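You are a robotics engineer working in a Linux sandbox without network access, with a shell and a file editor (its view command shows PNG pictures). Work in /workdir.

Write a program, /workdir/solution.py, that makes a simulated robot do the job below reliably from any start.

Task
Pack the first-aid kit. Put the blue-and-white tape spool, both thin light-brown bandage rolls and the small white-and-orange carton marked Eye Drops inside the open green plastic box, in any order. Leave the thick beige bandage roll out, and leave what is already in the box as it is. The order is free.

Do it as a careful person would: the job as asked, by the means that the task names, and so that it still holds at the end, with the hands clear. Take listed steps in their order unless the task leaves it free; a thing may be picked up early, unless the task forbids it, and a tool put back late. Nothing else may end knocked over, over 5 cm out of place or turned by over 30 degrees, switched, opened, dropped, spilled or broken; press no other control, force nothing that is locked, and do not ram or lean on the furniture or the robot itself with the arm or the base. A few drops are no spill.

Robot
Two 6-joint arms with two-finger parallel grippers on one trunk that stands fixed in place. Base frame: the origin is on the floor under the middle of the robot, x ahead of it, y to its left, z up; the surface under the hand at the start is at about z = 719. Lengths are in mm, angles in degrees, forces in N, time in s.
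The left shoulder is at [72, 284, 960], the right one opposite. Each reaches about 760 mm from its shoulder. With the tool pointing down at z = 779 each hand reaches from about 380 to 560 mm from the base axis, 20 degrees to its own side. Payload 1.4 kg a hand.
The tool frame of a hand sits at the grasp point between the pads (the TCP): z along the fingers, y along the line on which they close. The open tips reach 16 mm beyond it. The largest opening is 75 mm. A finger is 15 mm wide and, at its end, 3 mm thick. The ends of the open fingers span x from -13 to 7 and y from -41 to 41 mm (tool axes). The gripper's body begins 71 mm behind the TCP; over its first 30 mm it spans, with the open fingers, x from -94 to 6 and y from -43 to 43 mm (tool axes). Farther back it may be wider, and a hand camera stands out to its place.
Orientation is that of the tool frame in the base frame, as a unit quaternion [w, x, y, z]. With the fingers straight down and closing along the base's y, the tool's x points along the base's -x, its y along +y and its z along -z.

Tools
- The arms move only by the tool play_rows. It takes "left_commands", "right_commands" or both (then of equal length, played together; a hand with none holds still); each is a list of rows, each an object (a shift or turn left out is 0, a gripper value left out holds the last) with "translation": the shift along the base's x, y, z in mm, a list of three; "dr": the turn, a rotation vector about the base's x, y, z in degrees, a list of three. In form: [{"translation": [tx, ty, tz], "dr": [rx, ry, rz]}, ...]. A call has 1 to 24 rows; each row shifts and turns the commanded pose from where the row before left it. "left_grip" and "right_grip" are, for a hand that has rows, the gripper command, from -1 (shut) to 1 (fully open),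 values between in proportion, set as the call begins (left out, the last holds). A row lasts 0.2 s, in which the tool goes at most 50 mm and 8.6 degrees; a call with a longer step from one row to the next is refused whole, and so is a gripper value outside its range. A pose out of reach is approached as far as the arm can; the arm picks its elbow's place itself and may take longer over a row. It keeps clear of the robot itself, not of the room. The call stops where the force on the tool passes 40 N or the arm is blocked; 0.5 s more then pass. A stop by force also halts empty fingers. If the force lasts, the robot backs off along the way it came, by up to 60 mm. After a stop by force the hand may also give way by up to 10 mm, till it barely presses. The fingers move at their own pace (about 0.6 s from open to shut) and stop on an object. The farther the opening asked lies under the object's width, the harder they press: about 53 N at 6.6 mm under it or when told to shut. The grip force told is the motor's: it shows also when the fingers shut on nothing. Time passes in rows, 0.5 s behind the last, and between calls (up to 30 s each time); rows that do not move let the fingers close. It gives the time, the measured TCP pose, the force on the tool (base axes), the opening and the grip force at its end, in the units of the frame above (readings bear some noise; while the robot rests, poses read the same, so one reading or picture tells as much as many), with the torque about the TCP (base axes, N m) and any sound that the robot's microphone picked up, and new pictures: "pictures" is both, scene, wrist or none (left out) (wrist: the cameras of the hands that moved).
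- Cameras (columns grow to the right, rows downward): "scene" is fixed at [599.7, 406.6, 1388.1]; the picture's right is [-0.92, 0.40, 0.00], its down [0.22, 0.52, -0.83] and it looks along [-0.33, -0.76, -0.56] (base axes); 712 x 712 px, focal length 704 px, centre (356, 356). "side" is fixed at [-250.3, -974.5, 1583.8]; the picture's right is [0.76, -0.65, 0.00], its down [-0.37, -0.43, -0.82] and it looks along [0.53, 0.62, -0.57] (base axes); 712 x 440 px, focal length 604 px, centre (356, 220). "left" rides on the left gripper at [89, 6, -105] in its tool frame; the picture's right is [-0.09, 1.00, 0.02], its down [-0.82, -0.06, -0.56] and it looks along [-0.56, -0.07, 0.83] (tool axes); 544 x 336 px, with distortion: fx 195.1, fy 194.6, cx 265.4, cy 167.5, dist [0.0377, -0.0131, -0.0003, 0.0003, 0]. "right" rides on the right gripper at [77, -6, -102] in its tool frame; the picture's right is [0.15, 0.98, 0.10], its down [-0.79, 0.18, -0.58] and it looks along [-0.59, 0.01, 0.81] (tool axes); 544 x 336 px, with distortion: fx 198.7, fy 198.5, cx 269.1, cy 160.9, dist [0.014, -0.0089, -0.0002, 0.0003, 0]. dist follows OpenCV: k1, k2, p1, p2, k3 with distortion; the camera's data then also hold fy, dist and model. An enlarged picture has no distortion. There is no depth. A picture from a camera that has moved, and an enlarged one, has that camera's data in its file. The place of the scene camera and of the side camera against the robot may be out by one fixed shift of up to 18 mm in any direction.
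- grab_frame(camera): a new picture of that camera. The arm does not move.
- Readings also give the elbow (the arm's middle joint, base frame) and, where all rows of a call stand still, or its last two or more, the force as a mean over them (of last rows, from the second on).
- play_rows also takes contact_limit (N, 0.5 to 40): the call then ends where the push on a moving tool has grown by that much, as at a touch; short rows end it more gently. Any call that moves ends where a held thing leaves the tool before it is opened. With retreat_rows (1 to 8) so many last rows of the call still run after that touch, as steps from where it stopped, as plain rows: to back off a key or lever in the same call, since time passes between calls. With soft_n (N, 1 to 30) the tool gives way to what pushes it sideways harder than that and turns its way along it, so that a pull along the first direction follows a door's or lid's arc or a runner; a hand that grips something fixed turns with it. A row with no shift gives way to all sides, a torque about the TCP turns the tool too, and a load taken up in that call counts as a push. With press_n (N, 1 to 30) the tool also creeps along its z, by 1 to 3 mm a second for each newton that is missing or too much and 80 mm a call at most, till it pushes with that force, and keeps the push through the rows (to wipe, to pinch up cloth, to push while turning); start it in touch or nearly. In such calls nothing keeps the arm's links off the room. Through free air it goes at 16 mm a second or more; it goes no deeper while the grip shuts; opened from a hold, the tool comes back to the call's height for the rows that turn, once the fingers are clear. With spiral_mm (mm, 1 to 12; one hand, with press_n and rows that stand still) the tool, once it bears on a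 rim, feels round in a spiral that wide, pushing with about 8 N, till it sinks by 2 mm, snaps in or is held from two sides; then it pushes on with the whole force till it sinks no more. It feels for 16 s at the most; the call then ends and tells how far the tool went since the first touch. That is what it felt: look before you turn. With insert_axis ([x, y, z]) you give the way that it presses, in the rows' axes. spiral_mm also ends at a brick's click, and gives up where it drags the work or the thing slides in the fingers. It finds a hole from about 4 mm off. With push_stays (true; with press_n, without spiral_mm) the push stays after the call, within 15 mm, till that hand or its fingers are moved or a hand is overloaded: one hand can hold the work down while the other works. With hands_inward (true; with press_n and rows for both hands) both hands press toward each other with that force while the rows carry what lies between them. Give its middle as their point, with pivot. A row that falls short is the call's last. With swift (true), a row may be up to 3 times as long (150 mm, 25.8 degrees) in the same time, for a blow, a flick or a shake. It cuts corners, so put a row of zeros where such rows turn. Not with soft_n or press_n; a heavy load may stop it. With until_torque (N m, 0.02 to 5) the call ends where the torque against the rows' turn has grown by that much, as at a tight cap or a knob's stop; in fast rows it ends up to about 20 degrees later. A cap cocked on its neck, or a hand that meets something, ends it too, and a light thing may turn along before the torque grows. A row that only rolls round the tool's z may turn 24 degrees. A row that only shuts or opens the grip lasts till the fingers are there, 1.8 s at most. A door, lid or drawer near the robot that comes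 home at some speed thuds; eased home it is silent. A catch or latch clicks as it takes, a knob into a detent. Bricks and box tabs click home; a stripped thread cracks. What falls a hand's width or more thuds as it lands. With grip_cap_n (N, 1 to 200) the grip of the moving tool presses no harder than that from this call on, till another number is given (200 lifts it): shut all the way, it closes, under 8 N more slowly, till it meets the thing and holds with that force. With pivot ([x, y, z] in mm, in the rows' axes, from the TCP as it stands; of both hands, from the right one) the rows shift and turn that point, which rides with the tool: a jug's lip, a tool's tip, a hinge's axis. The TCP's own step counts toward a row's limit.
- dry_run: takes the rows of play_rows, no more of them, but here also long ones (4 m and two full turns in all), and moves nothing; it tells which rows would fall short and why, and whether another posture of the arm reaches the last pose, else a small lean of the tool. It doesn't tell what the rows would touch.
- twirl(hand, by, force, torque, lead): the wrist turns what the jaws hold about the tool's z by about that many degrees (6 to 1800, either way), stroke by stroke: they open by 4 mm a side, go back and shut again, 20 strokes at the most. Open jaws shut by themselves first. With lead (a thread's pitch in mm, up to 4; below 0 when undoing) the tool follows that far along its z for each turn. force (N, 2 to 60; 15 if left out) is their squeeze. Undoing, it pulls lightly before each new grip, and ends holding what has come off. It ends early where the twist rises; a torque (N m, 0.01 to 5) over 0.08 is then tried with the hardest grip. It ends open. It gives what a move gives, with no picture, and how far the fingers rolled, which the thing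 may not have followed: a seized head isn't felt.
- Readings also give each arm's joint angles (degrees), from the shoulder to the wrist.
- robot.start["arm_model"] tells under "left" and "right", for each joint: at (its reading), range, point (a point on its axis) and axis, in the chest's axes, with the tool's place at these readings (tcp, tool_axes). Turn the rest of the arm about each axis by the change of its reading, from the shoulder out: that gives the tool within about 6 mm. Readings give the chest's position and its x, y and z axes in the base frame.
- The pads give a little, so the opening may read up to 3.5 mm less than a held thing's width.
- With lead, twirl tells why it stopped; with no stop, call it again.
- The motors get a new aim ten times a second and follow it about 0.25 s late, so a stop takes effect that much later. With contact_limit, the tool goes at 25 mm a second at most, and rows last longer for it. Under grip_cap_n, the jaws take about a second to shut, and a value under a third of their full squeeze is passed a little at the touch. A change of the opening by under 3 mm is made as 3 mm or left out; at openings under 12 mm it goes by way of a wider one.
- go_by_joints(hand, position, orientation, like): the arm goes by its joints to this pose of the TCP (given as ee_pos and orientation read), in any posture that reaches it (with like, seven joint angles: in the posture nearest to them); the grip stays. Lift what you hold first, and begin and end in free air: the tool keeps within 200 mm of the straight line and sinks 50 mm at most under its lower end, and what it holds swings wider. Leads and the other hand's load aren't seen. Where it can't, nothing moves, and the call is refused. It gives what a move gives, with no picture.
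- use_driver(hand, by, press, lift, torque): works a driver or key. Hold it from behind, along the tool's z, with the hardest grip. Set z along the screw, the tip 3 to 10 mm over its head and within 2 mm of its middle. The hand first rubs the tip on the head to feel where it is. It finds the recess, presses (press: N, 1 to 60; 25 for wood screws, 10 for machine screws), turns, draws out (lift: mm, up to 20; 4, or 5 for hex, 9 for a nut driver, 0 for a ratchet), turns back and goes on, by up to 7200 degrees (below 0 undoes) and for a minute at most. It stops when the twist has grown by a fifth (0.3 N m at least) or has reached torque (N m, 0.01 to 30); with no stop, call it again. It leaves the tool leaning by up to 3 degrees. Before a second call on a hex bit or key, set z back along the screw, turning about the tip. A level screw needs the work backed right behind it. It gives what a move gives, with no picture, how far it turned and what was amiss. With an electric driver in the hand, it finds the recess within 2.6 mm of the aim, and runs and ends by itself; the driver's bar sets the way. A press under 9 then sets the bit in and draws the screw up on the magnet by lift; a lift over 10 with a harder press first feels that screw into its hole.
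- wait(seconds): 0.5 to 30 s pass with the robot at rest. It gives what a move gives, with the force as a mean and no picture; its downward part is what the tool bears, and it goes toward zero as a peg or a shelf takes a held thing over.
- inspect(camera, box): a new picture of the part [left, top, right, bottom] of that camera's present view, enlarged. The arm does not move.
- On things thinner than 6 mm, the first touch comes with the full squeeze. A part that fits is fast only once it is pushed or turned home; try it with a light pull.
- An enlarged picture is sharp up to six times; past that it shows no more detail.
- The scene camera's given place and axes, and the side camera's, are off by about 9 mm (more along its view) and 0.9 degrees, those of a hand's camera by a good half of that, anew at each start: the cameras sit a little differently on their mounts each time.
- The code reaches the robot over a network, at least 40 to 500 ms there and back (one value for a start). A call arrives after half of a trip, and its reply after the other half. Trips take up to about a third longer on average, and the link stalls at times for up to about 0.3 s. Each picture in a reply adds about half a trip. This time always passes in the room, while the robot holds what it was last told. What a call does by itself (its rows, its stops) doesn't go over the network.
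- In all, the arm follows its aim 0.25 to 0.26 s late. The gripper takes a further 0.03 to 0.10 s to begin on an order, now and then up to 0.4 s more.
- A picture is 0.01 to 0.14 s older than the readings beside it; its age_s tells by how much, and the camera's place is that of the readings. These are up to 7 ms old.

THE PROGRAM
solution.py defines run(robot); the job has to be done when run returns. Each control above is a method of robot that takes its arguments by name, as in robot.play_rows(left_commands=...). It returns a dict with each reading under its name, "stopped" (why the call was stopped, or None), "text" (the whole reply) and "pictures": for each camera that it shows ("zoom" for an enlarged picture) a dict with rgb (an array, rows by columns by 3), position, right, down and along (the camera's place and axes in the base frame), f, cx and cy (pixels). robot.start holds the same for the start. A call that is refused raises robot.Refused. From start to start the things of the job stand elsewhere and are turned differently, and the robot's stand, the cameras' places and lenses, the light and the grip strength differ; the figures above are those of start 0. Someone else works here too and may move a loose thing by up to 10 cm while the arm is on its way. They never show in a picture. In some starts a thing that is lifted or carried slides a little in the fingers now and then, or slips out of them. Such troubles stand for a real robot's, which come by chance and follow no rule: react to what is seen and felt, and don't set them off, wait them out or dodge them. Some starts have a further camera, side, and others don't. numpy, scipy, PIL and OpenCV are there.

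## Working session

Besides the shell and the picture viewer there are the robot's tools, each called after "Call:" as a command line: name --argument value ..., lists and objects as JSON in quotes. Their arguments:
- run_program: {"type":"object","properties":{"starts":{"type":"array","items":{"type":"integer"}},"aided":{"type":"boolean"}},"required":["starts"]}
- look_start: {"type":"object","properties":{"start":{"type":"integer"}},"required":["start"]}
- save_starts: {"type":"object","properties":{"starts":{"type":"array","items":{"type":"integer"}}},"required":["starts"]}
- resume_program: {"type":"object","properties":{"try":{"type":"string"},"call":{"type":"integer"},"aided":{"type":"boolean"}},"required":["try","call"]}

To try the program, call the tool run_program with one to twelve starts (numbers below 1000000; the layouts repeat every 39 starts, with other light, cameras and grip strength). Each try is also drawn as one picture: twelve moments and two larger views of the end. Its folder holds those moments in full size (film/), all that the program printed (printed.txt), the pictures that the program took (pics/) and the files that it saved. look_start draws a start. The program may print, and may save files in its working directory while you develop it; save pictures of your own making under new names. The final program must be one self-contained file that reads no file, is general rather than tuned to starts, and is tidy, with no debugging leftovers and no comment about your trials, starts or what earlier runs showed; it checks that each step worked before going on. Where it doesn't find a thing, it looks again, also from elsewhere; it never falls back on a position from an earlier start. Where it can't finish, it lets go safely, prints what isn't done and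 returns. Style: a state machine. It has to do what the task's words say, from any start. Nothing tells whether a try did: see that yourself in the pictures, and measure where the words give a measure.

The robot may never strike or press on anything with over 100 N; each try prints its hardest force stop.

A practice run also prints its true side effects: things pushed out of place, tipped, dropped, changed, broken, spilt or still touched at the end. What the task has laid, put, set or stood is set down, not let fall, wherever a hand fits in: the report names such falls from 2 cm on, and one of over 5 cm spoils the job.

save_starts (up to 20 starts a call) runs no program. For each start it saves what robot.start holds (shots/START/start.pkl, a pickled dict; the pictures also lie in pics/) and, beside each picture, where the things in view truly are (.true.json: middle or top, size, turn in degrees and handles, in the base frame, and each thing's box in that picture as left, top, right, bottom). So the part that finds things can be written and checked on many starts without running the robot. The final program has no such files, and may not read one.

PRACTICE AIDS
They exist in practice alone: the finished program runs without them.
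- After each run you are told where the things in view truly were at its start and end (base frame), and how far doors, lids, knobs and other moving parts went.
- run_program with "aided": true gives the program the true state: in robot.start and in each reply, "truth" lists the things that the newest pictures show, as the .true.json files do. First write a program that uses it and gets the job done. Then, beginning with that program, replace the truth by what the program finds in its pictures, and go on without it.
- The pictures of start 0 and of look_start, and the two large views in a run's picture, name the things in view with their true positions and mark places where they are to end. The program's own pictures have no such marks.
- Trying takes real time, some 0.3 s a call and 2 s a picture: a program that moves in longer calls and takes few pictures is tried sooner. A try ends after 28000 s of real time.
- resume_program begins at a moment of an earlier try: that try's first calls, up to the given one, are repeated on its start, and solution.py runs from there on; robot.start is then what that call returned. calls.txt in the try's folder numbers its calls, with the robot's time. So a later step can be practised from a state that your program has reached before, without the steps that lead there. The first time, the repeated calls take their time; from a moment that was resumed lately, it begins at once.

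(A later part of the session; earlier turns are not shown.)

```bash
cd /workdir && wc -l src/*.py && cat src/a_geometry.py src/b_vision.py
```

```text
  119 src/a_geometry.py
  110 src/b_vision.py
  206 src/c_things.py
  239 src/d_arm.py
  290 src/e_plan.py
  365 src/f_job.py
   40 src/z_debug.py
 1369 total
"""Pack the tape spool, the two thin bandage rolls and the eye-drop carton into the green first-aid box.

The fixed cameras tell roughly where the box and the things are. The hand camera measures each thing against the
fingers before it is gripped, and maps what lies in the box so that each thing is set down on a level, free spot.
Lengths are in mm, angles in degrees, forces in N.
"""
from collections import Counter
from dataclasses import dataclass
from enum import Enum, auto
from functools import cached_property

import cv2
import numpy as np
from scipy import ndimage
from scipy.spatial.transform import Rotation

UP = np.array([0.0, 0.0, 1.0])


# ---------------------------------------------------------------- geometry

def from_rotvec(vector):
    return Rotation.from_rotvec(vector, degrees=True).as_matrix()


def to_rotvec(matrix):
    return Rotation.from_matrix(matrix).as_rotvec(degrees=True)


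def turn(axes, *angles):
    """Rotation matrices for successive turns about the moving axes; the angles may be arrays."""
    matrix = np.eye(3)
    for axis, angle in zip(axes, angles):
        matrix = matrix @ from_rotvec(np.multiply.outer(angle, np.eye(3)["XYZ".index(axis)]))
    return matrix


def length(vector):
    return np.linalg.norm(vector, axis=-1)


def heading(vector):
    return np.degrees(np.arctan2(vector[..., 1], vector[..., 0]))


def ramp(value, zero, one):
    return np.clip((value - zero) / (one - zero), 0, 1)


def span(half, step):
    """Evenly spaced values from -half to half, with zero among them."""
    return np.arange(-(half // step), half // step + 1) * float(step)


def lattice(*axes):
    """All combinations of the given values, as an array with one vector at each place."""
    return np.stack(np.meshgrid(*axes, indexing="ij"), -1).astype(float)


def combinations(*axes):
    return lattice(*axes).reshape(-1, len(axes))


def patch(half_x, half_y, step):
    """A level, centred grid of points."""
    return lattice(span(half_x, step), span(half_y, step), [0])[:, :, 0]


def rounded_rectangle(half_x, half_y, radius, z):
    """Points on the edge of a level rectangle with round corners."""
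    angle = np.linspace(0, np.pi / 2, 7)
    corner = np.c_[half_x + radius * (np.cos(angle) - 1), half_y + radius * (np.sin(angle) - 1), np.full(7, z)]
    return np.concatenate([corner * [i, j, 1] for i in (1, -1) for j in (1, -1)])


def cylinder(radius, low, high):
    return np.concatenate([rounded_rectangle(radius, radius, radius, z) for z in (low, high)])


def block_distance(points, half):
    """Signed distance from a centred block (or rectangle) with these half sizes."""
    over = np.abs(points) - half
    return length(np.maximum(over, 0)) + np.minimum(over.max(-1), 0)


@dataclass
class Pose:
    """A place p and axes R, or a whole array of them."""
    p: np.ndarray
    R: np.ndarray

    def __matmul__(self, other):
        return Pose(self.p + (self.R @ other.p[..., None])[..., 0], self.R @ other.R)

    def __getitem__(self, index):
        return Pose(self.p[index], self.R[index])

    def inverse(self):
        back = np.swapaxes(self.R, -1, -2)
        return Pose(-(back @ self.p[..., None])[..., 0], back)

    def carry(self, points):
        """Points given in this frame, expressed in the outer frame."""
        return points @ np.swapaxes(self.R, -1, -2) + (self.p[:, None] if self.p.ndim > 1 else self.p)

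    def local(self, points):
        return (points - self.p) @ self.R

    def shifted(self, shift):
        return Pose(self.p + shift, self.R)

    def near(self, other, distance, angle):
        return length(self.p - other.p) < distance and length(to_rotvec(self.R @ other.R.T)) < angle

    def level(self):
        return Pose(self.p, turn("Z", heading(self.R[:, 0])))


ORIGIN = Pose(np.zeros(3), np.eye(3))
# ---------------------------------------------------------------- pictures

class View:
    """An undistorted picture, its camera, and its colours as logarithmic ratios that shading leaves alone."""

    def __init__(self, picture):
        self.camera = Pose(np.array(picture["position"], float),
                           np.array([picture["right"], picture["down"], picture["along"]], float).T)
        self.f = picture["f"]
        self.centre = np.array([picture["cx"], picture["cy"]]) - 0.5
        self.rgb = picture["rgb"]
        if "dist" in picture:
            ideal = np.array([[self.f, 0, picture["cx"]], [0, self.f, picture["cy"]], [0, 0, 1]])
            lens = ideal.copy()
            lens[1, 1] = picture["fy"]
            maps = cv2.initUndistortRectifyMap(lens, np.array(picture["dist"]), None, ideal,
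                                               self.rgb.shape[1::-1], cv2.CV_32FC1)
            self.rgb = cv2.remap(self.rgb, *maps, cv2.INTER_LINEAR, borderMode=cv2.BORDER_REPLICATE)
        log = np.log(cv2.GaussianBlur(self.rgb.astype(np.float32), (0, 0), 0.8) + 6)
        self.colour = np.dstack([log[..., 0] - log[..., 1], log[..., 1] - log[..., 2], log.mean(-1)])
        self.colour -= np.median(self.colour[::4, ::4], (0, 1))
        self.red, self.yellow, self.light = np.moveaxis(self.colour, -1, 0)
        self.free = np.ones(self.light.shape, np.float32)

    def balance(self, points):
        """Reckon the colours from the commonest one at these points, if enough of them show."""
        colours = self.sample(cv2.blur(self.colour, (5, 5)), points)[self.shows(points)]
        if len(colours) > 30:
            alike = length((colours[:, None] - colours) * [1, 1, 0.05]) < 0.03
            self.colour -= np.median(colours[alike[alike.sum(1).argmax()]], 0)

    def depth(self, points):
        return (points - self.camera.p) @ self.camera.R[:, 2]

    def project(self, points):
        local = self.camera.local(points)
        return self.f * local[..., :2] / np.maximum(local[..., 2:], 1) + self.centre

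    def sample(self, image, points):
        """The image's values where a two-dimensional array of points appears."""
        pixels = self.project(points).astype(np.float32)
        return cv2.remap(image, pixels[..., 0], pixels[..., 1], cv2.INTER_LINEAR)

    def shows(self, points):
        return self.sample(self.free, points) > 0.99

    def silhouette(self, points):
        """The pixels that the convex body round these points covers."""
        mask = np.zeros(self.free.shape, np.uint8)
        pixels = self.project(points[self.depth(points) > 10])
        if len(pixels) > 2:
            cv2.fillConvexPoly(mask, cv2.convexHull(pixels.round().astype(np.int32)), 1)
        return mask > 0

    def hide(self, points):
        self.free[self.silhouette(points)] = 0

    def across(self, points, tangents):
        """Unit vectors across both the line of sight and an edge that runs through the points."""
        normals = np.cross(tangents, points - self.camera.p)
        return normals / length(normals)[:, None]

    def outline(self, body, count=60):
        """Evenly spread points on the outline of a convex body, and their outward normals."""
        order = cv2.convexHull(self.project(body).astype(np.float32), returnPoints=False)[:, 0]
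        corners = body[np.r_[order, order[0]]]
        sides = np.diff(corners, axis=0)
        rays = corners[1:] - self.camera.p
        run = np.r_[0, np.cumsum(length(np.cross(sides, rays)) / length(rays) + 1e-9)]
        at = (np.arange(count) + 0.5) * run[-1] / count
        side = np.searchsorted(run, at) - 1
        points = corners[side] + sides[side] * ((at - run[side]) / np.diff(run)[side])[:, None]
        return points, self.across(points, sides[side])


def find_edges(view, image, points, normals, reach):
    """How far out from each point the image (any of its channels) drops most, by how much, and if the spot shows."""
    half, width = 15, 5
    steps = span(half + width, 1) * reach / half
    lines = points[:, None] + normals[:, None] * steps[:, None]
    side = np.arange(1, width + 1)
    drop = ndimage.correlate1d(np.atleast_3d(view.sample(image, lines)), np.r_[side, 0, -side[::-1]] / side.sum(), 1)
    shown = ndimage.minimum_filter1d(view.shows(lines), 2 * width + 1, axis=1)[:, width:-width]
    drop, steps = drop.max(-1)[:, width:-width] * shown, steps[width:-width]
    best = (np.tanh(drop / 2) * (1 - 0.4 * (steps / reach) ** 2))[:, 1:-1].argmax(1) + 1
    before, peak, after = (drop[np.arange(len(best)), best + k] for k in (-1, 0, 1))
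    between = np.clip(0.5 * (before - after) / np.minimum(before - 2 * peak + after, -1e-6), -1, 1)
    return steps[best] + between * reach / half, peak, shown[:, half]


def fit(view, image, outline, pose, slack, reaches, prior=None, least_shown=0.7):
    """Move a pose until outline(pose) lies on the image's edges; also tell the share of it that then does.

    slack tells how far the three coordinates and three angles may stray from the prior, in the prior's axes.
    """
    prior = prior or pose
    stiffness = np.diag(np.array(slack, float) ** -2)
    for reach in reaches:
        points, normals = outline(pose)
        offset, strength, shown = find_edges(view, image, points, normals, reach)
        found = shown & (strength > 0.3)
        slope = np.c_[normals @ prior.R, np.radians(np.cross(points - pose.p, normals)) @ prior.R]
        strayed = np.r_[prior.local(pose.p), to_rotvec(prior.R.T @ pose.R)]
        step = np.zeros(6)
        for scale in (0.5, 0.25, 0.17, 0.12, 0.12):
            weighted = slope.T * (found / (1 + ((offset - slope @ step) / max(reach * scale, 0.5)) ** 2))
            step = np.linalg.solve(weighted @ slope + stiffness, weighted @ offset - stiffness @ strayed)
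        pose = Pose(pose.p + prior.R @ step[:3], from_rotvec(prior.R @ step[3:]) @ pose.R)
    close = np.abs(offset - slope @ step) < 0.8 + 0.7 * view.depth(points) / view.f
    return pose, (found & close).sum() / max(shown.sum(), least_shown * len(shown))
```

```bash
cd /workdir && cat src/c_things.py src/d_arm.py
```

```text
# ---------------------------------------------------------------- the things and their looks

def brown(view):
    """How much each pixel is of this colour, from 0 to 1, in a view balanced on the table; likewise below."""
    return (ramp(view.yellow, 0.005, 0.08) * ramp(view.yellow, 0.4, 0.3)
            * ramp(np.abs(view.red - 0.04), 0.13, 0.07) * ramp(view.light, -1.8, -1.3))


def white(view):
    return (ramp(view.yellow, 0, -0.05) * ramp(view.yellow, -0.3, -0.2)
            * ramp(np.abs(view.red + 0.02), 0.12, 0.06) * ramp(view.light, -1.2, -0.8))


def orange(view):
    return ramp(view.red, 0.06, 0.22) * ramp(view.yellow, -0.1, 0.03) * ramp(view.light, -1.2, -0.7)


def navy(view):
    return ramp(view.yellow, -0.3, -0.6) * ramp(view.red / np.minimum(view.yellow, -0.3), 0.9, 0.7)


def green(view):
    return ramp(view.yellow - view.red, 0.08, 0.9) * ramp(view.red, 0, -0.1) * ramp(view.yellow, -0.6, -0.3)


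@dataclass(eq=False)
class Stance:
    """One way in which a thing can lie, in level axes through its middle."""
    size: np.ndarray
    marked: np.ndarray      # the convex part whose outline stands out in pictures
    period: int             # the turn on the table after which it looks the same
    axis: str = ""          # the axis that it is round about, if any

    @cached_property
    def turned(self):
        """The same stance of a block, in axes that are turned by a quarter."""
        other = Stance(self.size[[1, 0, 2]], self.marked[:, [1, 0, 2]], self.period)
        other.turned = self
        return other

    def body(self):
        half = self.size / 2
        if self.axis == "z":
            return cylinder(half[0], -half[2], half[2])
        if self.axis == "x":
            return cylinder(half[2], -half[0], half[0])[:, ::-1]
        return CUBE * half


@dataclass(eq=False)
class Kind:
    name: str
    count: int
    squeeze: float
    colours: dict           # colour -> the least share of the marked part that has it
    contrast: object        # view -> image that drops at the outline
    stances: tuple
    shading: tuple = ()     # gains with which brightness marks the outline from close by


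@dataclass(eq=False)
class Thing:
    kind: Kind
    stance: Stance
    pose: Pose
    score: float = 0.0

    def ways(self):
        """The thing, described once for each direction (its y) in which it can be gripped."""
        if self.stance.axis:
            return [self]
        return [self, Thing(self.kind, self.stance.turned, Pose(self.pose.p, self.pose.R @ turn("Z", 90)), self.score)]


CUBE = combinations([-1, 1], [-1, 1], [-1, 1])
FLANGE = cylinder(19.7, 11.5, 13)
ROLL = Kind("bandage roll", 2, 12, {brown: 0.8}, lambda view: 1.3 * brown(view),
            (Stance(np.array([79, 28, 28.0]), cylinder(14, -39.5, 39.5)[:, ::-1], 180, "x"),), (2, -2))
CARTON = Kind("eye-drop carton", 1, 7, {white: 0.4, orange: 0.06}, lambda view: view.colour * np.float32([5, -14, 3]),
              (Stance(np.array([56, 31, 30.0]), CUBE * [27.8, 15.2, 15], 180),
               Stance(np.array([31, 30, 56.0]), CUBE * [15.2, 15, 27.8], 90)))
SPOOL = Kind("tape spool", 1, 12, {navy: 0.5}, lambda view: 1.3 * navy(view),
             (Stance(np.array([39, 39, 26.0]), FLANGE, 1, "z"),
              Stance(np.array([26, 39, 39.0]), FLANGE[:, ::-1], 360, "x")))
KINDS = (ROLL, CARTON, SPOOL)

BOX_HALF = np.array([72.5, 118.5])
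BOX_HEIGHT = 74.0
BOX_CORNER = 32.0
LIP = np.r_[rounded_rectangle(*BOX_HALF - 0.5, BOX_CORNER, BOX_HEIGHT),
            rounded_rectangle(*BOX_HALF, BOX_CORNER, BOX_HEIGHT - 5)]

LIKELY = 0.33       # score from which a find is worth a closer look
SURE = 0.55         # score from which a find is trusted
BOX_SURE = 0.4      # share of the box's lip that must fit the picture


def beyond_wall(points):
    """How far points (box axes) lie outside the box's tapering wall; below zero inside it."""
    return (block_distance(points[..., :2], BOX_HALF - BOX_CORNER) - BOX_CORNER
            + np.interp(points[..., 2], [0, BOX_HEIGHT], [11, 5]))


def coloured_spots(view, colours, centre, radius, size):
    """The places round the centre, at its height, where patches of this size have all the colours; best first."""
    plane = patch(radius, radius, 3) + centre
    flats = [view.sample(image * view.free, plane) / share for image, share in colours]
    amount = np.prod([np.tanh(ndimage.gaussian_filter(flat, size / 12, mode="constant")) for flat in flats], 0)
    peaks = (amount == ndimage.maximum_filter(amount, size // 3)) & (amount > 0.15)
    return plane[peaks][np.argsort(-amount[peaks])]


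def best_match(view, image, marked, period, spot, reach):
    """The pose near the spot at which the image drops all along the marked part's outline, and how well it does."""
    shifts = patch(reach, reach, 4).reshape(-1, 1, 3)
    best, pose = -np.inf, None
    for yaw in np.arange(0, period, np.degrees(7 / length(marked[:, :2]).max())):
        trial = Pose(spot, turn("Z", yaw))
        facing, sight = trial.R @ marked.mean(0), view.camera.p - spot
        if length(facing) > 1 and facing @ sight < 0.3 * length(facing) * length(sight):
            continue
        points, normals = view.outline(trial.carry(marked), 32)
        inner, outer = points - 3 * normals + shifts, points + 3 * normals + shifts
        drop = np.atleast_3d(view.sample(image, inner) - view.sample(image, outer)).max(-1)
        score = np.where(view.shows(inner) & view.shows(outer), np.clip(drop, -0.5, 1), 0.3).mean(1)
        if score.max() > best:
            best, pose = score.max(), trial.shifted(shifts[score.argmax(), 0])
    return pose, best


def colour_match(view, colours, body):
    """From 0 to 1: the body is filled with these colours, and they don't simply go on all round it."""
    inside = view.silhouette(body) & (view.free > 0)
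    points, normals = view.outline(body)
    ring = points + normals * np.array([4, 6, 8])[:, None, None]
    shown = view.shows(ring)
    if not inside.any() or shown.mean() < 0.5:
        return 0.0
    within = np.array([image[inside].mean() for image, _ in colours])
    around = np.array([view.sample(image, ring)[shown].mean() for image, _ in colours])
    shares = np.minimum(within / [share for _, share in colours], 1)
    return shares.prod() * min(within.sum() / 0.65, 1) * (1 - 0.5 * ramp((around / (within + 1e-3)).min(), 0.3, 0.7))


def find_things(view, kind, centre, radius, height_slack):
    """All that looks like this kind within the radius of a point on the table, the best first."""
    colours = [(colour(view), share) for colour, share in kind.colours.items()]
    image = kind.contrast(view)
    soft = cv2.GaussianBlur(image, (0, 0), 0.8)
    things = []
    for spot in [centre, *coloured_spots(view, colours, centre + 20 * UP, radius, 50)[:6 + radius // 12]]:
        for stance in kind.stances:
            spot = np.r_[spot[:2], centre[2] + stance.size[2] / 2]
            pose, match = best_match(view, soft, stance.marked, stance.period, spot, max(24, 0.46 * stance.size[0]))
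            if match < 0.3:
                continue
            pose, support = fit(view, image, lambda at: view.outline(at.carry(stance.marked)), pose,
                                [20, 20, height_slack, 1, 1, 15], (7, 5, 4, 4))
            score = (match + support) / 2 * colour_match(view, colours, pose.carry(stance.marked))
            things.append(Thing(kind, stance, pose, score if stance is kind.stances[0] else 0.85 * score))
            things[-1].dbg = (match, support, colour_match(view, colours, pose.carry(stance.marked)))  #DBG
    things.sort(key=lambda thing: -thing.score)
    return [thing for k, thing in enumerate(things) if all(length(thing.pose.p - o.pose.p) > 24 for o in things[:k])]


def refine(view, thing):
    """The thing's pose, fitted to a close picture in which it must show nearly where expected, and how well it fits."""
    image = np.dstack([thing.kind.contrast(view)] + [view.light * gain for gain in thing.kind.shading])
    return fit(view, image, lambda at: view.outline(at.carry(thing.stance.marked)), thing.pose,
               [1.5, 3, 1.5, 1, 1, 2], (7, 5, 3, 3))


def fit_box(view, box, slack, reaches=(24, 14, 8, 4, 4), **options):
    return fit(view, 5 * green(view), lambda at: view.outline(at.carry(LIP), 160), box, slack, reaches, **options)


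def refit_box(view, box):
    """The box's pose in a close picture that may show only a part of it, and how well that part fits."""
    fits = [fit_box(view, box.shifted(shift), [12, 12, 5, 1.5, 1.5, 1.5], (14, 8, 4, 4), prior=box, least_shown=0.3)
            for shift in patch(16, 16, 16).reshape(-1, 3)]
    return max(fits, key=lambda found: found[1])


def find_box(view, centre, radius, slack):
    """The box's pose (on the table under its middle, y along it and away from the robot) and how well it fits."""
    image = green(view)
    best, box = 0.0, None
    for spot in coloured_spots(view, [(image, 0.5)], centre + BOX_HEIGHT / 2 * UP, radius, 180)[:2]:
        pose, _ = best_match(view, 4 * image, LIP, 180, np.r_[spot[:2], centre[2]], 130)
        pose, support = fit_box(view, pose, slack)
        if support > best:
            best, box = support, pose if pose.R[:2, 1] @ pose.p[:2] > 0 else Pose(pose.p, pose.R @ turn("Z", 180))
    return box, best


def balance_on_table(view, box):
    """Ready a view for finding loose things: hide the box, and reckon the colours from the table in front of it."""
    view.hide(box.carry(LIP))
    view.balance(box.carry(patch(170, 150, 12) + [0, -BOX_HALF[1] - 200, 0]))
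    return view


def loose_things(view, box, kind, centre, radius, height_slack):
    """All that may well be a thing of this kind on the table outside the box."""
    finds = find_things(view, kind, np.r_[centre[:2], box.p[2]], radius, height_slack)
    return [thing for thing in finds if thing.score > LIKELY and beyond_wall(box.local(thing.pose.p)) > 5]
# ---------------------------------------------------------------- the arms

FULL_OPENING = 75.0
PAD = np.array([-2.0, 0, 7])                # the middle between the gripping pads, in tool axes
TIP = np.array([0.0, 0, 16])
WRIST = np.array([-44.0, 0, -166.4])
UPPER_ARM, FOREARM, WRIST_LINK, SHOULDER_OFFSET = 264.0, 252.3, 74.0, 20.0
LONGEST_STRETCH = UPPER_ARM + FOREARM - 1.5
SWING, PITCH, YAW, TWIST, STRETCH, SLOPE = range(6)
FINGER_FRONT = 7.0
FINGER = np.array([[16, -6, 3], [-12, -30, 7], [-36, -56, 16], [-53, -97, 24], [-85, -97, 24.0]])  # z, back, thickness


def finger_outline(opening):
    """Points along the fingers' edges as the hand camera sees them, and the edges' directions, in tool axes."""
    corners = np.array([[7, 20.9, -48], [7, 6.5, -14], [7, 1, 15], [7, 0.2, 16], [-6, 0.8, 16], [-7, 0, 15],
                        [-28.4, 0.5, -12], [-47.5, 1.5, -36]]) + [0, opening / 2, 0]
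    edges = np.array([(start + (end - start) * (k + 0.5) / count, end - start)
                      for start, end, count in zip(corners, corners[1:], (10, 10, 0, 2, 0, 10, 6))
                      for k in range(count)])
    return np.r_[edges[:, 0], edges[:, 0] * [1, -1, 1]], np.r_[-edges[:, 1], edges[:, 1] * [1, -1, 1]]


def hand_pieces(opening, margin=1.5):
    """Convex pieces, in tool axes, that cover what the hand camera sees of the hand."""
    pieces = [combinations([-100, 10], [-48, 48], [-50, -90])]
    for side in (1, -1):
        for sections in zip(FINGER, FINGER[1:]):
            pieces.append(np.concatenate([
                combinations([back - margin, FINGER_FRONT + margin],
                             side * (opening / 2 + np.array([-margin, thickness + margin])), [z + margin])
                for z, back, thickness in sections]))
    return pieces


class Arm:
    """One arm with its gripper and camera. Poses are the tool's true ones, as far as the cameras have shown them."""

    def __init__(self, robot, side):
        self.robot, self.side = robot, side
        self.outward = 1 if side == "left" else -1
        self.base = np.array([60.0, 300 * self.outward, 960])
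        self.lean = np.zeros(3)             # how the tool is turned against its reading, in the arm's plane's axes
        self.take(robot.start)
        self.aim = self.home = self.read
        self.slack = 0.0                    # how far the tool trails its aim when it sinks freely
        self.shut = False                   # whether the fingers are told to squeeze
        view = View(robot.start["pictures"][side])
        self.mount = self.read.inverse() @ view.camera
        self.eye = self.calibrate(view)
        self.sight = self.mounted(view, ORIGIN)
        self.sight.free = ndimage.minimum_filter(view.free, 15, mode="constant")

    # ---- sensing

    def take(self, reply):
        self.read = Pose(np.array(reply[self.side + "_ee_pos"], float),
                         Rotation.from_quat(np.roll(reply[self.side + "_orientation"], -1)).as_matrix())
        self.opening = reply[self.side + "_opening"]

    def leaned(self, pose, sign):
        return Pose(pose.p, from_rotvec(turn("Z", heading(pose.p - self.base)) @ (sign * self.lean)) @ pose.R)

    @property
    def pose(self):
        return self.leaned(self.read, 1)

    @property
    def trail(self):
        return self.read.p[2] - self.aim.p[2]

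    def calibrate(self, view):
        """The camera's true pose in tool axes, measured on the fingers that it sees."""
        points, tangents = finger_outline(self.opening)
        view.camera = self.mount
        normals = view.across(points, tangents)
        tool, support = fit(view, -4 * view.light, lambda at: (at.carry(points), normals), ORIGIN,
                            [8, 8, 8, 0.01, 0.01, 0.01], (14, 8, 4, 2, 2))
        return tool.inverse() @ self.mount if support > 0.5 else self.mount

    def level_by(self, box, read):
        """Correct the lean so that the box, as seen from this read pose, stands level; tell the box's pose then."""
        seen = self.leaned(read, 1).inverse() @ box
        self.lean += turn("Z", -heading(read.p - self.base)) @ np.degrees(np.cross(box.R[:, 2], UP))
        return (self.leaned(read, 1) @ seen).level()

    def mounted(self, view, tool):
        view.camera = tool @ self.eye
        for piece in hand_pieces(self.opening):
            view.hide(tool.carry(piece))
        return view

    def look(self):
        view = View(self.robot.grab_frame(camera=self.side)["pictures"][self.side])
        self.read = view.camera @ self.mount.inverse()
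        self.read.R = Rotation.from_matrix(self.read.R).as_matrix()
        return self.mounted(view, self.pose)

    # ---- shape and reach

    def spheres(self, opening):
        """Middles (tool axes) and radii of spheres that stand for the fingers, the hand and its camera."""
        rows = []
        for z in np.linspace(FINGER[0, 0], FINGER[-1, 0], 12):
            back, thickness = (np.interp(-z, -FINGER[:, 0], FINGER[:, k]) for k in (1, 2))
            wide = max(opening / 2 + thickness, 43 if z < -60 else 0)
            rows += [(x, y, z, 0) for x in np.linspace(back, FINGER_FRONT, 2 + int(-back / 35)) for y in (-wide, wide)]
        camera = self.eye.carry(np.array([0, 0, -14.0]))
        rows += [(FINGER_FRONT, y, z, 0) for y in (-22, 0, 22) for z in (-62, -85)]
        rows += [(*point, 7) for point in np.linspace([-16, 0, camera[2]], camera, 9)[:-1]]
        rows += [(WRIST[0], 0, z, 29) for z in (-100, -140, -180)] + [(*camera, 18)]
        return np.array(rows)[:, :3], np.array(rows)[:, 3]

    def posture(self, pose):
        """The arm's swing, the tool's pitch, yaw and twist, and the stretch and slope from shoulder to wrist."""
        pose = self.leaned(pose, -1)
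        wrist = pose.p + pose.R @ WRIST - self.base
        swing = heading(wrist)
        axes = turn("Z", -swing) @ pose.R
        pitch = np.arctan2(axes[..., 0, 2], axes[..., 2, 2]) % (2 * np.pi)
        yaw = -np.arcsin(np.clip(axes[..., 1, 2], -1, 1))
        twist = np.arctan2(axes[..., 1, 0], axes[..., 1, 1])
        out = length(wrist[..., :2]) - SHOULDER_OFFSET - WRIST_LINK * np.sin(pitch)
        rise = wrist[..., 2] - WRIST_LINK * np.cos(pitch)
        slope = np.degrees(np.arctan2(out, rise))
        return np.stack([swing, *np.degrees([pitch, yaw, twist]), np.hypot(out, rise), slope], -1)

    def pose_at(self, posture, lift=0.0):
        """The tool's pose in a posture, swung up round the shoulder by the lift."""
        rise = posture[STRETCH] * np.cos(np.radians(posture[SLOPE])) + lift
        out = SHOULDER_OFFSET + np.sqrt(max(posture[STRETCH] ** 2 - rise ** 2, 0))
        wrist = turn("Z", posture[SWING]) @ ([out, 0, rise] + WRIST_LINK * turn("Y", posture[PITCH])[:, 2])
        axes = turn("ZYXZ", *posture[:STRETCH])
        return self.leaned(Pose(self.base + wrist - axes @ WRIST, axes), 1)

    def strain(self, pose):
        """A cost that grows toward the limits of the arm's reach and joints, and is infinite beyond them."""
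        _, pitch, _, twist, stretch, slope = np.moveaxis(self.posture(pose), -1, 0)
        inner = np.arccos(np.clip((stretch ** 2 + FOREARM ** 2 - UPPER_ARM ** 2) / (2 * stretch * FOREARM), -1, 1))
        bend = pitch - slope - np.degrees(inner) - 13.8
        possible = (stretch < LONGEST_STRETCH) & (stretch > 130) & (np.abs(bend) < 85) & (np.abs(twist) < 112)
        cost = 12 * ramp(stretch, 490, LONGEST_STRETCH) ** 3 + 4 * ramp(np.abs(twist), 60, 112) ** 2
        return np.where(possible, cost, np.inf)

    def within_reach(self, pose, stretch):
        """The pose, drawn toward the shoulder as far as is needed to reach it with this stretch."""
        for _ in range(3):
            posture = self.posture(pose)
            excess = np.maximum(posture[..., STRETCH, None] - stretch, 0)
            pose = pose.shifted(-excess * turn("Z", posture[..., SWING])[..., 0])
        return pose

    # ---- moving

    def play(self, aims, **options):
        """Lead the arm's aim through these poses, one row for each; tell whether the tool has followed."""
        for first in range(0, len(aims), 24):
            path = [self.aim, *aims[first:first + 24]]
            rows = [{"translation": (end.p - start.p).tolist(), "dr": to_rotvec(end.R @ start.R.T).tolist()}
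                    for start, end in zip(path, path[1:])]
            try:
                reply = self.robot.play_rows(**{self.side + "_commands": rows}, **options)
            except self.robot.Refused:
                return False
            self.take(reply)
            failed = reply["stopped"] or not self.read.near(path[-1], 50, 9)
            self.aim = self.read if failed or "out of reach" in reply["text"] else path[-1]
            if failed:
                return False
        return True

    def move(self, goal, step=25.0):
        """Ease the arm from its posture into the goal's, with the tool's height changing evenly."""
        start = self.leaned(self.aim, 1)
        first, last = self.posture(start), self.posture(self.within_reach(goal, LONGEST_STRETCH + 1))
        count = int(max(length(goal.p - start.p) / step, np.abs(last - first)[:STRETCH].sum() / 5.3)) + 3
        aims = []
        for share in np.sin(np.linspace(0, np.pi / 2, count + 1)[1:]) ** 2:
            posture = first + share * (last - first)
            sag = start.p[2] + share * (goal.p[2] - start.p[2]) - self.pose_at(posture).p[2]
            aims.append(self.leaned(self.pose_at(posture, sag), -1))
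        return self.play(aims)

    def lack(self, goal):
        """What the posture lacks of the goal's, leaving out the slope, which only sets the height."""
        lack = self.posture(goal) - self.posture(self.pose)
        lack[STRETCH] -= np.clip(lack[STRETCH], -0.8, 0.8)
        lack[SLOPE] = 0
        return lack

    def steer(self, goal, drop, gain=0.8):
        """Make up for friction joint by joint, which keeps the joints from upsetting each other, and sink a little."""
        return self.move(self.pose_at(self.posture(self.leaned(self.aim, 1)) + gain * self.lack(goal), -drop), step=6)

    def trim(self, goal):
        """Line the tool up with the way that leads down to the goal."""
        for _ in range(4):
            if length(self.pose_at(self.posture(self.pose) + self.lack(goal)).p - self.read.p) < 3:
                break
            if not self.steer(goal, 0):
                return False
        return True

    def hover(self, goal, height):
        """Come down through free air to about this height over the goal."""
        done = self.move(self.pose_at(self.posture(goal), height + 24), 12) and self.trim(goal) and self.steer(goal, 28)
        self.slack = self.trail
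        return done

    def lower(self, goal, height, step):
        """Sink in steps to this height over the goal; tell whether the tool got there or something bore it first."""
        while self.read.p[2] > goal.p[2] + height + 1:
            before = self.read.p[2]
            asked = np.clip(0.8 * (before - goal.p[2] - height), 2, step)
            if not self.steer(goal, asked, 0.8 * ramp(self.trail - self.slack, 6, 3)):
                return False
            followed = (before - self.read.p[2]) / asked
            if self.trail > self.slack + 9 and followed < 0.4:
                return False
            if followed > 0.8:
                self.slack += 0.3 * (self.trail - self.slack)
        return True

    def lift(self, height):
        """Raise the aim by this much, along the way that the tool came down."""
        return self.move(self.pose_at(self.posture(self.leaned(self.aim, 1)), height), step=12)

    def ease_off(self):
        """Take the push off whatever bears the tool."""
        self.lift(max(self.trail - self.slack, 0))

    def open(self, opening):
        if self.shut or abs(self.opening - opening) > 3:
            self.play([self.aim], **{self.side + "_grip": float(np.clip(2 * opening / FULL_OPENING - 1, -1, 1))})
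        self.shut = False

    def close(self, squeeze):
        self.play([self.aim] * 6, grip_cap_n=squeeze, **{self.side + "_grip": -1.0})
        self.shut = True
```

```bash
cd /workdir && cat src/e_plan.py
```

```text
# ---------------------------------------------------------------- the inside of the box

CELL = 3.0
INSIDE = np.r_[patch(52, 96, 24).reshape(-1, 3) + 20 * UP, LIP[:28:3]]


class Contents:
    """The height of what lies in the box. A sighting is a view from above and the box's pose in that view."""

    def __init__(self, sightings):
        self.cells = patch(*BOX_HALF, CELL)
        self.first = self.latest = sightings
        self.ground = self.measure(sightings)
        self.laid = np.zeros_like(self.ground)
        self.heights = self.taken = self.distances = None
        self.update(sightings)

    def measure(self, sightings):
        """The heights at which the views agree best, smoothed along rows and columns."""
        levels = np.arange(CELL, BOX_HEIGHT + CELL, CELL)
        bare = [green(view) * ramp(view.yellow, -0.05, 0.05) for view, _ in sightings]
        cost = np.dstack([self.mismatch(sightings, bare, level) + 0.0006 * level for level in levels])
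        jump = np.minimum(0.015 * np.abs(levels[:, None] - levels), 0.45)
        total = np.zeros_like(cost)
        for quarter in range(4):
            carried = 0.0
            for row, summed in zip(np.rot90(cost, quarter), np.rot90(total, quarter)):
                summed += row + carried
                carried = ((row + carried)[:, None] + jump).min(-1)
                carried -= carried.min(-1, keepdims=True)
        heights = ndimage.grey_closing(ndimage.grey_opening(ndimage.median_filter(levels[total.argmin(-1)], 3), 3), 4)
        return np.where(beyond_wall(self.cells) < 0, heights, 0)

    def mismatch(self, sightings, bare, level):
        """How much the views differ at each cell, or show the bare box there, were its top at this height."""
        rows, columns = self.cells.shape[:2]
        plane = lattice(*(span(1.5 * count - 0.5, 1) * CELL / 3 for count in (rows, columns)), [level])[:, :, 0]
        planes = [(view, box.carry(plane)) for view, box in sightings]
        flats = [(view.sample(view.colour, points), view.shows(points)) for view, points in planes]
        cost = sum(0.2 * (view.sample(image, points) > 0.3) * (level > CELL) for (view, points), image in zip(planes, bare))
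        for (one, one_shows), (other, other_shows) in zip(flats, flats[1:] + flats[:1]):
            difference = one - other
            difference -= np.median(difference[::4, ::4], (0, 1))
            difference[..., 2] -= cv2.GaussianBlur(difference[..., 2], (0, 0), 4)
            cost += np.where(one_shows & other_shows, np.minimum(1.5 * np.abs(difference).sum(-1), 0.4), 0.2)
        return cost.reshape(rows, 3, columns, 3).mean((1, 3)) / len(flats)

    def changed(self, sightings, earlier):
        """The cells that look different now, however the views are shifted by a cell."""
        points = self.cells + (ndimage.uniform_filter(self.ground, 7)[..., None] + 18) * UP
        change = 0.0
        for view, box in sightings:
            eye = box.local(view.camera.p)
            old_view, old_box = min(earlier, key=lambda old: length(old[1].local(old[0].camera.p) - eye))
            now = view.sample(cv2.blur(view.colour, (3, 3)), box.carry(points))
            then = old_view.sample(cv2.blur(old_view.colour, (3, 3)), old_box.carry(points))
            now -= np.median(now - then, (0, 1))
            differences = [np.abs(now - np.roll(then, (i, j), (0, 1))) @ [1.5, 1.5, 1] for i in (-1, 0, 1) for j in (-1, 0, 1)]
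            shown = view.shows(box.carry(points)) & old_view.shows(old_box.carry(points))
            change += shown * ndimage.uniform_filter(np.minimum(differences, 0.8), (1, 3, 3)).min(0) / len(sightings)
        return ndimage.binary_opening((change > 0.42) & (beyond_wall(points) < 0), np.ones((5, 5)))

    def record(self, stance, pose):
        """Take note of a thing that was set down in this pose (box axes)."""
        local = pose.level().local(self.cells)[..., :2] / stance.size[:2]
        covered = (length(local) if stance.axis == "z" else np.abs(local).max(-1)) < 0.5
        self.laid[covered] = pose.p[2] + stance.size[2] / 2

    def update(self, sightings):
        """Add what has come into the box; tell the area that has changed since the last update."""
        gain = self.changed(sightings, self.latest).sum() * CELL ** 2
        added = ndimage.binary_erosion(self.changed(sightings, self.first), iterations=2)
        self.latest = sightings
        self.taken = added | (self.laid > 0)
        self.heights = np.maximum(self.ground + 28 * added, self.laid)
        above = np.arange(0, 2 * BOX_HEIGHT, CELL) - self.heights[..., None]
        self.distances = np.where(above > 0, np.minimum(above, ndimage.distance_transform_edt(above > 0, CELL)),
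                                  CELL - ndimage.distance_transform_edt(above <= 0, CELL))
        return gain

    def look_up(self, table, points):
        index = np.moveaxis((points - self.cells[0, 0]) / CELL, -1, 0)
        return ndimage.map_coordinates(table, index[:table.ndim], float, order=1, mode="nearest")

    def resting_places(self, stance):
        """Level poses (box axes) in which a thing fits in, and a cost for each: low, flat, roomy spots are best."""
        half = stance.size / 2
        foot = patch(*half[:2] + 7, CELL).reshape(-1, 3)
        beyond = length(foot) - half[0] if stance.axis == "z" else block_distance(foot[:, :2], half[:2])
        across = np.maximum(np.abs(foot[:, 1]) - 4, 0)
        belly = half[2] - np.sqrt(np.maximum(half[2] ** 2 - across ** 2, 0)) if stance.axis == "x" else 0
        corners = [(foot[:, :2] * signs > half[:2] * [0.3, 0.45]).all(1) & (beyond < 0) for signs in CUBE[::2, :2]]
        x, y, yaw = combinations(span(BOX_HALF[0], 4), span(BOX_HALF[1], 5), np.arange(0, 180, 10)).T
        places = Pose(np.c_[x, y, np.full(len(x), half[2])], turn("Z", yaw))
        room = -beyond_wall(places.carry(stance.body() * [1, 1, 0])).max(1)
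        places, room = places[room > 3], room[room > 3]
        feet = places.carry(foot)
        under = self.look_up(self.heights, feet)
        rest = (under - belly)[:, beyond < 1.5].max(1)
        cramped = (under - belly)[:, beyond < 7].max(1) - rest + 3 * np.maximum(8 - room, 0)
        wobble = np.maximum(rest - np.min([under[:, corner].mean(1) for corner in corners], 0) - 3, 0)
        stacked = ramp(self.look_up(self.taken, feet[:, beyond < 1.5]).mean(1), 0, 0.25)
        proud = np.maximum(rest + stance.size[2] + 5 - BOX_HEIGHT, 0)
        # Thin or clear things may lie unseen along the foot of the long walls.
        by_wall = np.maximum(np.abs(feet[:, beyond < 0, 0]).max(1) + 34 - BOX_HALF[0], 0) * ramp(rest, 26, 18)
        costs = (1.5 * wobble + (1.2 if stance.axis == "x" else 0.3) * rest + 0.3 * cramped + 25 * stacked + 3 * proud
                 + 1.2 * by_wall)
        if not self.taken.any():
            costs -= 0.4 * feet[:, beyond < 0, 1].min(1)    # begin at the far end, to leave the free floor in one piece
        return places.shifted(np.outer(rest, UP)), costs - costs.min()


# ---------------------------------------------------------------- choosing poses for the hand

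PITCHES = np.arange(-35, 61, 5.0)
CARRY_HEIGHT = BOX_HEIGHT + 72
SCAN_HEIGHT = 280.0
DRAG_LENGTH = 30.0
DRAG_COST = 110.0
TRUNK = Pose(np.array([65.0, 0, 430]), np.eye(3)), np.array([118.0, 450, 432])
CLUTTER_HEIGHT = 48.0


@dataclass
class Hold:
    """A way to take hold of a thing: to grip it, or to drag it."""
    thing: Thing
    tool: Pose                  # in the base frame
    cost: float
    grip: Pose = None           # the tool in the axes of the gripped thing
    drag: np.ndarray = None     # the shift by which the thing is dragged


def cheapest(costs, surcharge):
    """The index with the least cost plus surcharge(indices), and that sum; the surcharge is reckoned lazily."""
    order = np.argsort(costs)
    best, least = None, np.inf
    for first in range(0, len(order), 1000):
        batch = order[first:first + 1000]
        if costs[batch[0]] >= least:
            break
        total = costs[batch] + surcharge(batch)
        if total.min() < least:
            best, least = batch[total.argmin()], total.min()
    return best, least


def crowding(clearances, wanted, least):
    """A cost for the smallest of each row of clearances: zero from the wanted one up, infinite under the least."""
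    clearance = clearances.min(-1)
    return np.where(clearance < least, np.inf, 40 * ramp(clearance, wanted, least) ** 2)


def room_cost(box, points, radii):
    """Keeps the hand off the robot's trunk, and out of the unseen space behind the box."""
    behind = BOX_HALF[1] + 60 - box.local(points)[..., 1]
    return crowding(np.minimum(block_distance(TRUNK[0].local(points), TRUNK[1]), behind) - radii, 30, 5)


def grip_pose(pitch, lean=0.0, height=3.0):
    """The tool in a thing's axes: fingers pitched toward its x, leaning round its x, pads this high over its middle."""
    axes = turn("XY", lean, 180 - pitch)
    return Pose(np.multiply.outer(height, UP) - axes @ PAD, axes)


def approach_opening(stance):
    return min(stance.size[1] + (16 if stance.axis == "z" else 24), FULL_OPENING)


def table_cost(arm, box, thing, neighbours, tools, opening):
    """Keeps the hand off the table on which the thing lies, and off the box and the thing's neighbours."""
    middles, radii = arm.spheres(opening)
    points = tools.carry(middles)
    local = box.local(points)
    off_box = block_distance(np.maximum(np.stack([beyond_wall(local) + 50, local[..., 2]], -1), 0), [55, BOX_HEIGHT])
    off_table = points[..., 2] - thing.pose.p[2] + thing.stance.size[2] / 2
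    cost = (room_cost(box, points, radii) + crowding(off_box - radii, 22, 0)
            + crowding((off_table - radii) / (1 + radii / 4), 4, 0))
    for other in neighbours:
        off_other = block_distance(other.pose.local(points), other.stance.size / 2)
        cost += np.minimum(crowding(off_other - radii, 6, -3), 60)
    return cost


def change_cost(tools, like):
    return 0.0 if like is None else 0.15 * np.minimum(length(to_rotvec(tools.R @ like.R.T)), 40)


def plan_grasp(arm, box, thing, neighbours, like, pitch_costs):
    """The best way to grip the thing across its y, if there is one; a tool pose near the given one is preferred."""
    stance = thing.stance
    yaws = np.arange(0, 360, 4 if stance.axis == "z" else 180)
    heights = [3] if stance.axis == "x" else [3, 7, 11]
    yaw, pitch, lean, height = combinations(yaws, np.arange(PITCHES[0], PITCHES[-1], 2.5), span(30, 5), heights).T
    tools = thing.pose.level() @ Pose(np.zeros(3), turn("Z", yaw)) @ grip_pose(pitch, lean, height)
    above = arm.within_reach(tools.shifted(CARRY_HEIGHT * UP), 490)
    costs = (arm.strain(tools) + arm.strain(above) + np.interp(pitch, PITCHES, pitch_costs) + change_cost(tools, like)
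             + 1.5 * height + lean ** 2 * (0.02 if stance.axis == "x" else 0.06) + 0.6 * stance.size[1])
    opening = approach_opening(stance)
    best, cost = cheapest(costs, lambda batch: table_cost(arm, box, thing, neighbours, tools[batch], opening))
    return None if best is None else Hold(thing, tools[best], cost, grip=grip_pose(pitch[best], 0, height[best]))


def plan_drag(arm, box, thing, neighbours, like):
    """The best way to lay the shut fingertips on the far half of a far thing's top and draw it nearer, if any."""
    if length((thing.pose.p - arm.base)[:2]) < LONGEST_STRETCH:
        return None
    swing = heading(thing.pose.p - arm.base)
    way, pitch, yaw, twist = combinations(span(30, 15), np.arange(20, 66, 2.5), span(40, 5), [-90, -60, 60, 90]).T
    outward = turn("Z", swing + way)[..., 0]
    axes = turn("ZYXZ", swing, 180 - pitch, yaw, twist)
    tools = Pose(thing.pose.p + 12 * outward + thing.stance.size[2] / 2 * UP - axes @ TIP, axes)
    drags = -DRAG_LENGTH * outward
    costs = DRAG_COST + arm.strain(tools) + 0.01 * way ** 2 + 0.2 * pitch + 10 * np.abs(axes[:, 2, 0])
    best, cost = cheapest(costs, lambda batch: sum(
        table_cost(arm, box, thing, neighbours, poses[batch], 0) for poses in (tools, tools.shifted(drags))) / 2)
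    return None if best is None else Hold(thing, tools[best], cost, drag=drags[best])


def plan_set_down(arm, box, contents, stance, places, grip, tips):
    """The best tool pose (box axes) for setting down a thing held with this grip and tipped by one of the tips."""
    places, place_costs = places
    rolls = stance.axis == "x"
    yaw, lean, tip = combinations([0, 180], span(20, 10) if rolls else span(6, 6), tips).T
    grips = Pose(np.zeros(3), turn("ZXY", yaw, lean, tip)) @ grip
    grip_costs = 0.05 * tip ** 2 + lean ** 2 * (0.01 if rolls else 0.1)
    place, variant = combinations(np.argsort(place_costs)[:4000], np.arange(len(yaw))).T.astype(int)
    middles, radii = arm.spheres(stance.size[1] + 8)

    def surcharge(batch):
        tools = places[place[batch]] @ grips[variant[batch]]
        cost = arm.strain(box @ tools)
        able = np.isfinite(cost)
        local = tools[able].carry(middles)
        outside = beyond_wall(local)
        off_wall = block_distance(np.stack([outside - 5, local[..., 2]], -1), [5, BOX_HEIGHT])
        off_contents = np.where(outside > 0, local[..., 2] - CLUTTER_HEIGHT, contents.look_up(contents.distances, local))
        cost[able] += (room_cost(box, local @ box.R.T + box.p, radii) + crowding(off_wall - radii, 13, 1)
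                       + crowding(off_contents - radii, 4, -4))
        return cost

    best, cost = cheapest(place_costs[place] + grip_costs[variant], surcharge)
    return None if best is None else places[place[best]] @ grips[variant[best]], cost


def plan_views(arm, box, orbits):
    """Tool poses that all show the box's inside from high up, swung round it by the orbits (sideways and outward)."""
    points = box.carry(INSIDE)
    middle = points.mean(0)
    swing = heading(middle - arm.base)
    swings = [turn("ZXYZ", swing, sideways, outward, -swing) for sideways, outward in orbits]
    swings = [Pose(middle - axes @ middle, axes) for axes in swings]
    back, aside, yaw, lean, pitch = combinations(np.arange(0, 240, 30), span(30, 30), span(105, 15), span(30, 10),
                                                 np.arange(-30, 36, 5)).T
    axes = turn("ZXY", swing + yaw, lean, 180 - pitch)
    eyes = np.r_[middle[:2], box.p[2] + SCAN_HEIGHT] + np.c_[-back, aside] @ turn("Z", swing).T[:2]
    tools = Pose(eyes - axes @ arm.eye.p, axes)
    costs = (0.15 * length((eyes - middle) @ box.R * [3, 1, 0]) + 0.05 * np.abs(lean) + 0.05 * np.abs(yaw)
             + np.max([arm.strain(swung @ tools) for swung in swings], 0))
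    middles, radii = arm.spheres(FULL_OPENING)

    def surcharge(batch):
        cost = 0.0
        for swung in swings:
            moved = swung @ tools[batch]
            hand = moved.carry(middles)
            cost += (300 * (1 - arm.sight.shows(moved.inverse().carry(points)).mean(1)) + room_cost(box, hand, radii)
                     + crowding(hand[..., 2] - radii - box.p[2] - BOX_HEIGHT, 50, 35))
        return cost / len(swings)

    best, _ = cheapest(costs, surcharge)
    return [] if best is None else [swung @ tools[best] for swung in swings]


def plan_sweep(arm, box):
    """Tool poses, high over the table, from which the hand camera sees all that the arm reaches."""
    swing, radius = np.array([(-35, 240), (10, 240), (50, 240), (45, 400), (15, 400), (-20, 400)]).T
    swing = -arm.outward * swing
    tools = Pose(arm.base + turn("Z", swing)[..., 0] * radius[:, None], turn("ZY", swing, 180))
    middles, radii = arm.spheres(FULL_OPENING)
    return [tool for tool in tools if box is None or np.isfinite(room_cost(box, tool.carry(middles), radii))]


def plan_parking(arm, box):
    """A folded pose in front of the arm's own shoulder, swung inward if the space behind the box calls for it."""
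    swing = arm.outward * np.arange(0, -61, -10)
    tools = Pose(arm.base + turn("Z", swing) @ [200, 0, 30], turn("ZY", swing, 180))
    middles, radii = arm.spheres(FULL_OPENING)
    excess = (box.local(tools.carry(middles))[..., 1] + radii).max(1) - BOX_HALF[1]
    return tools[np.maximum(excess, 0).argmin()]
```

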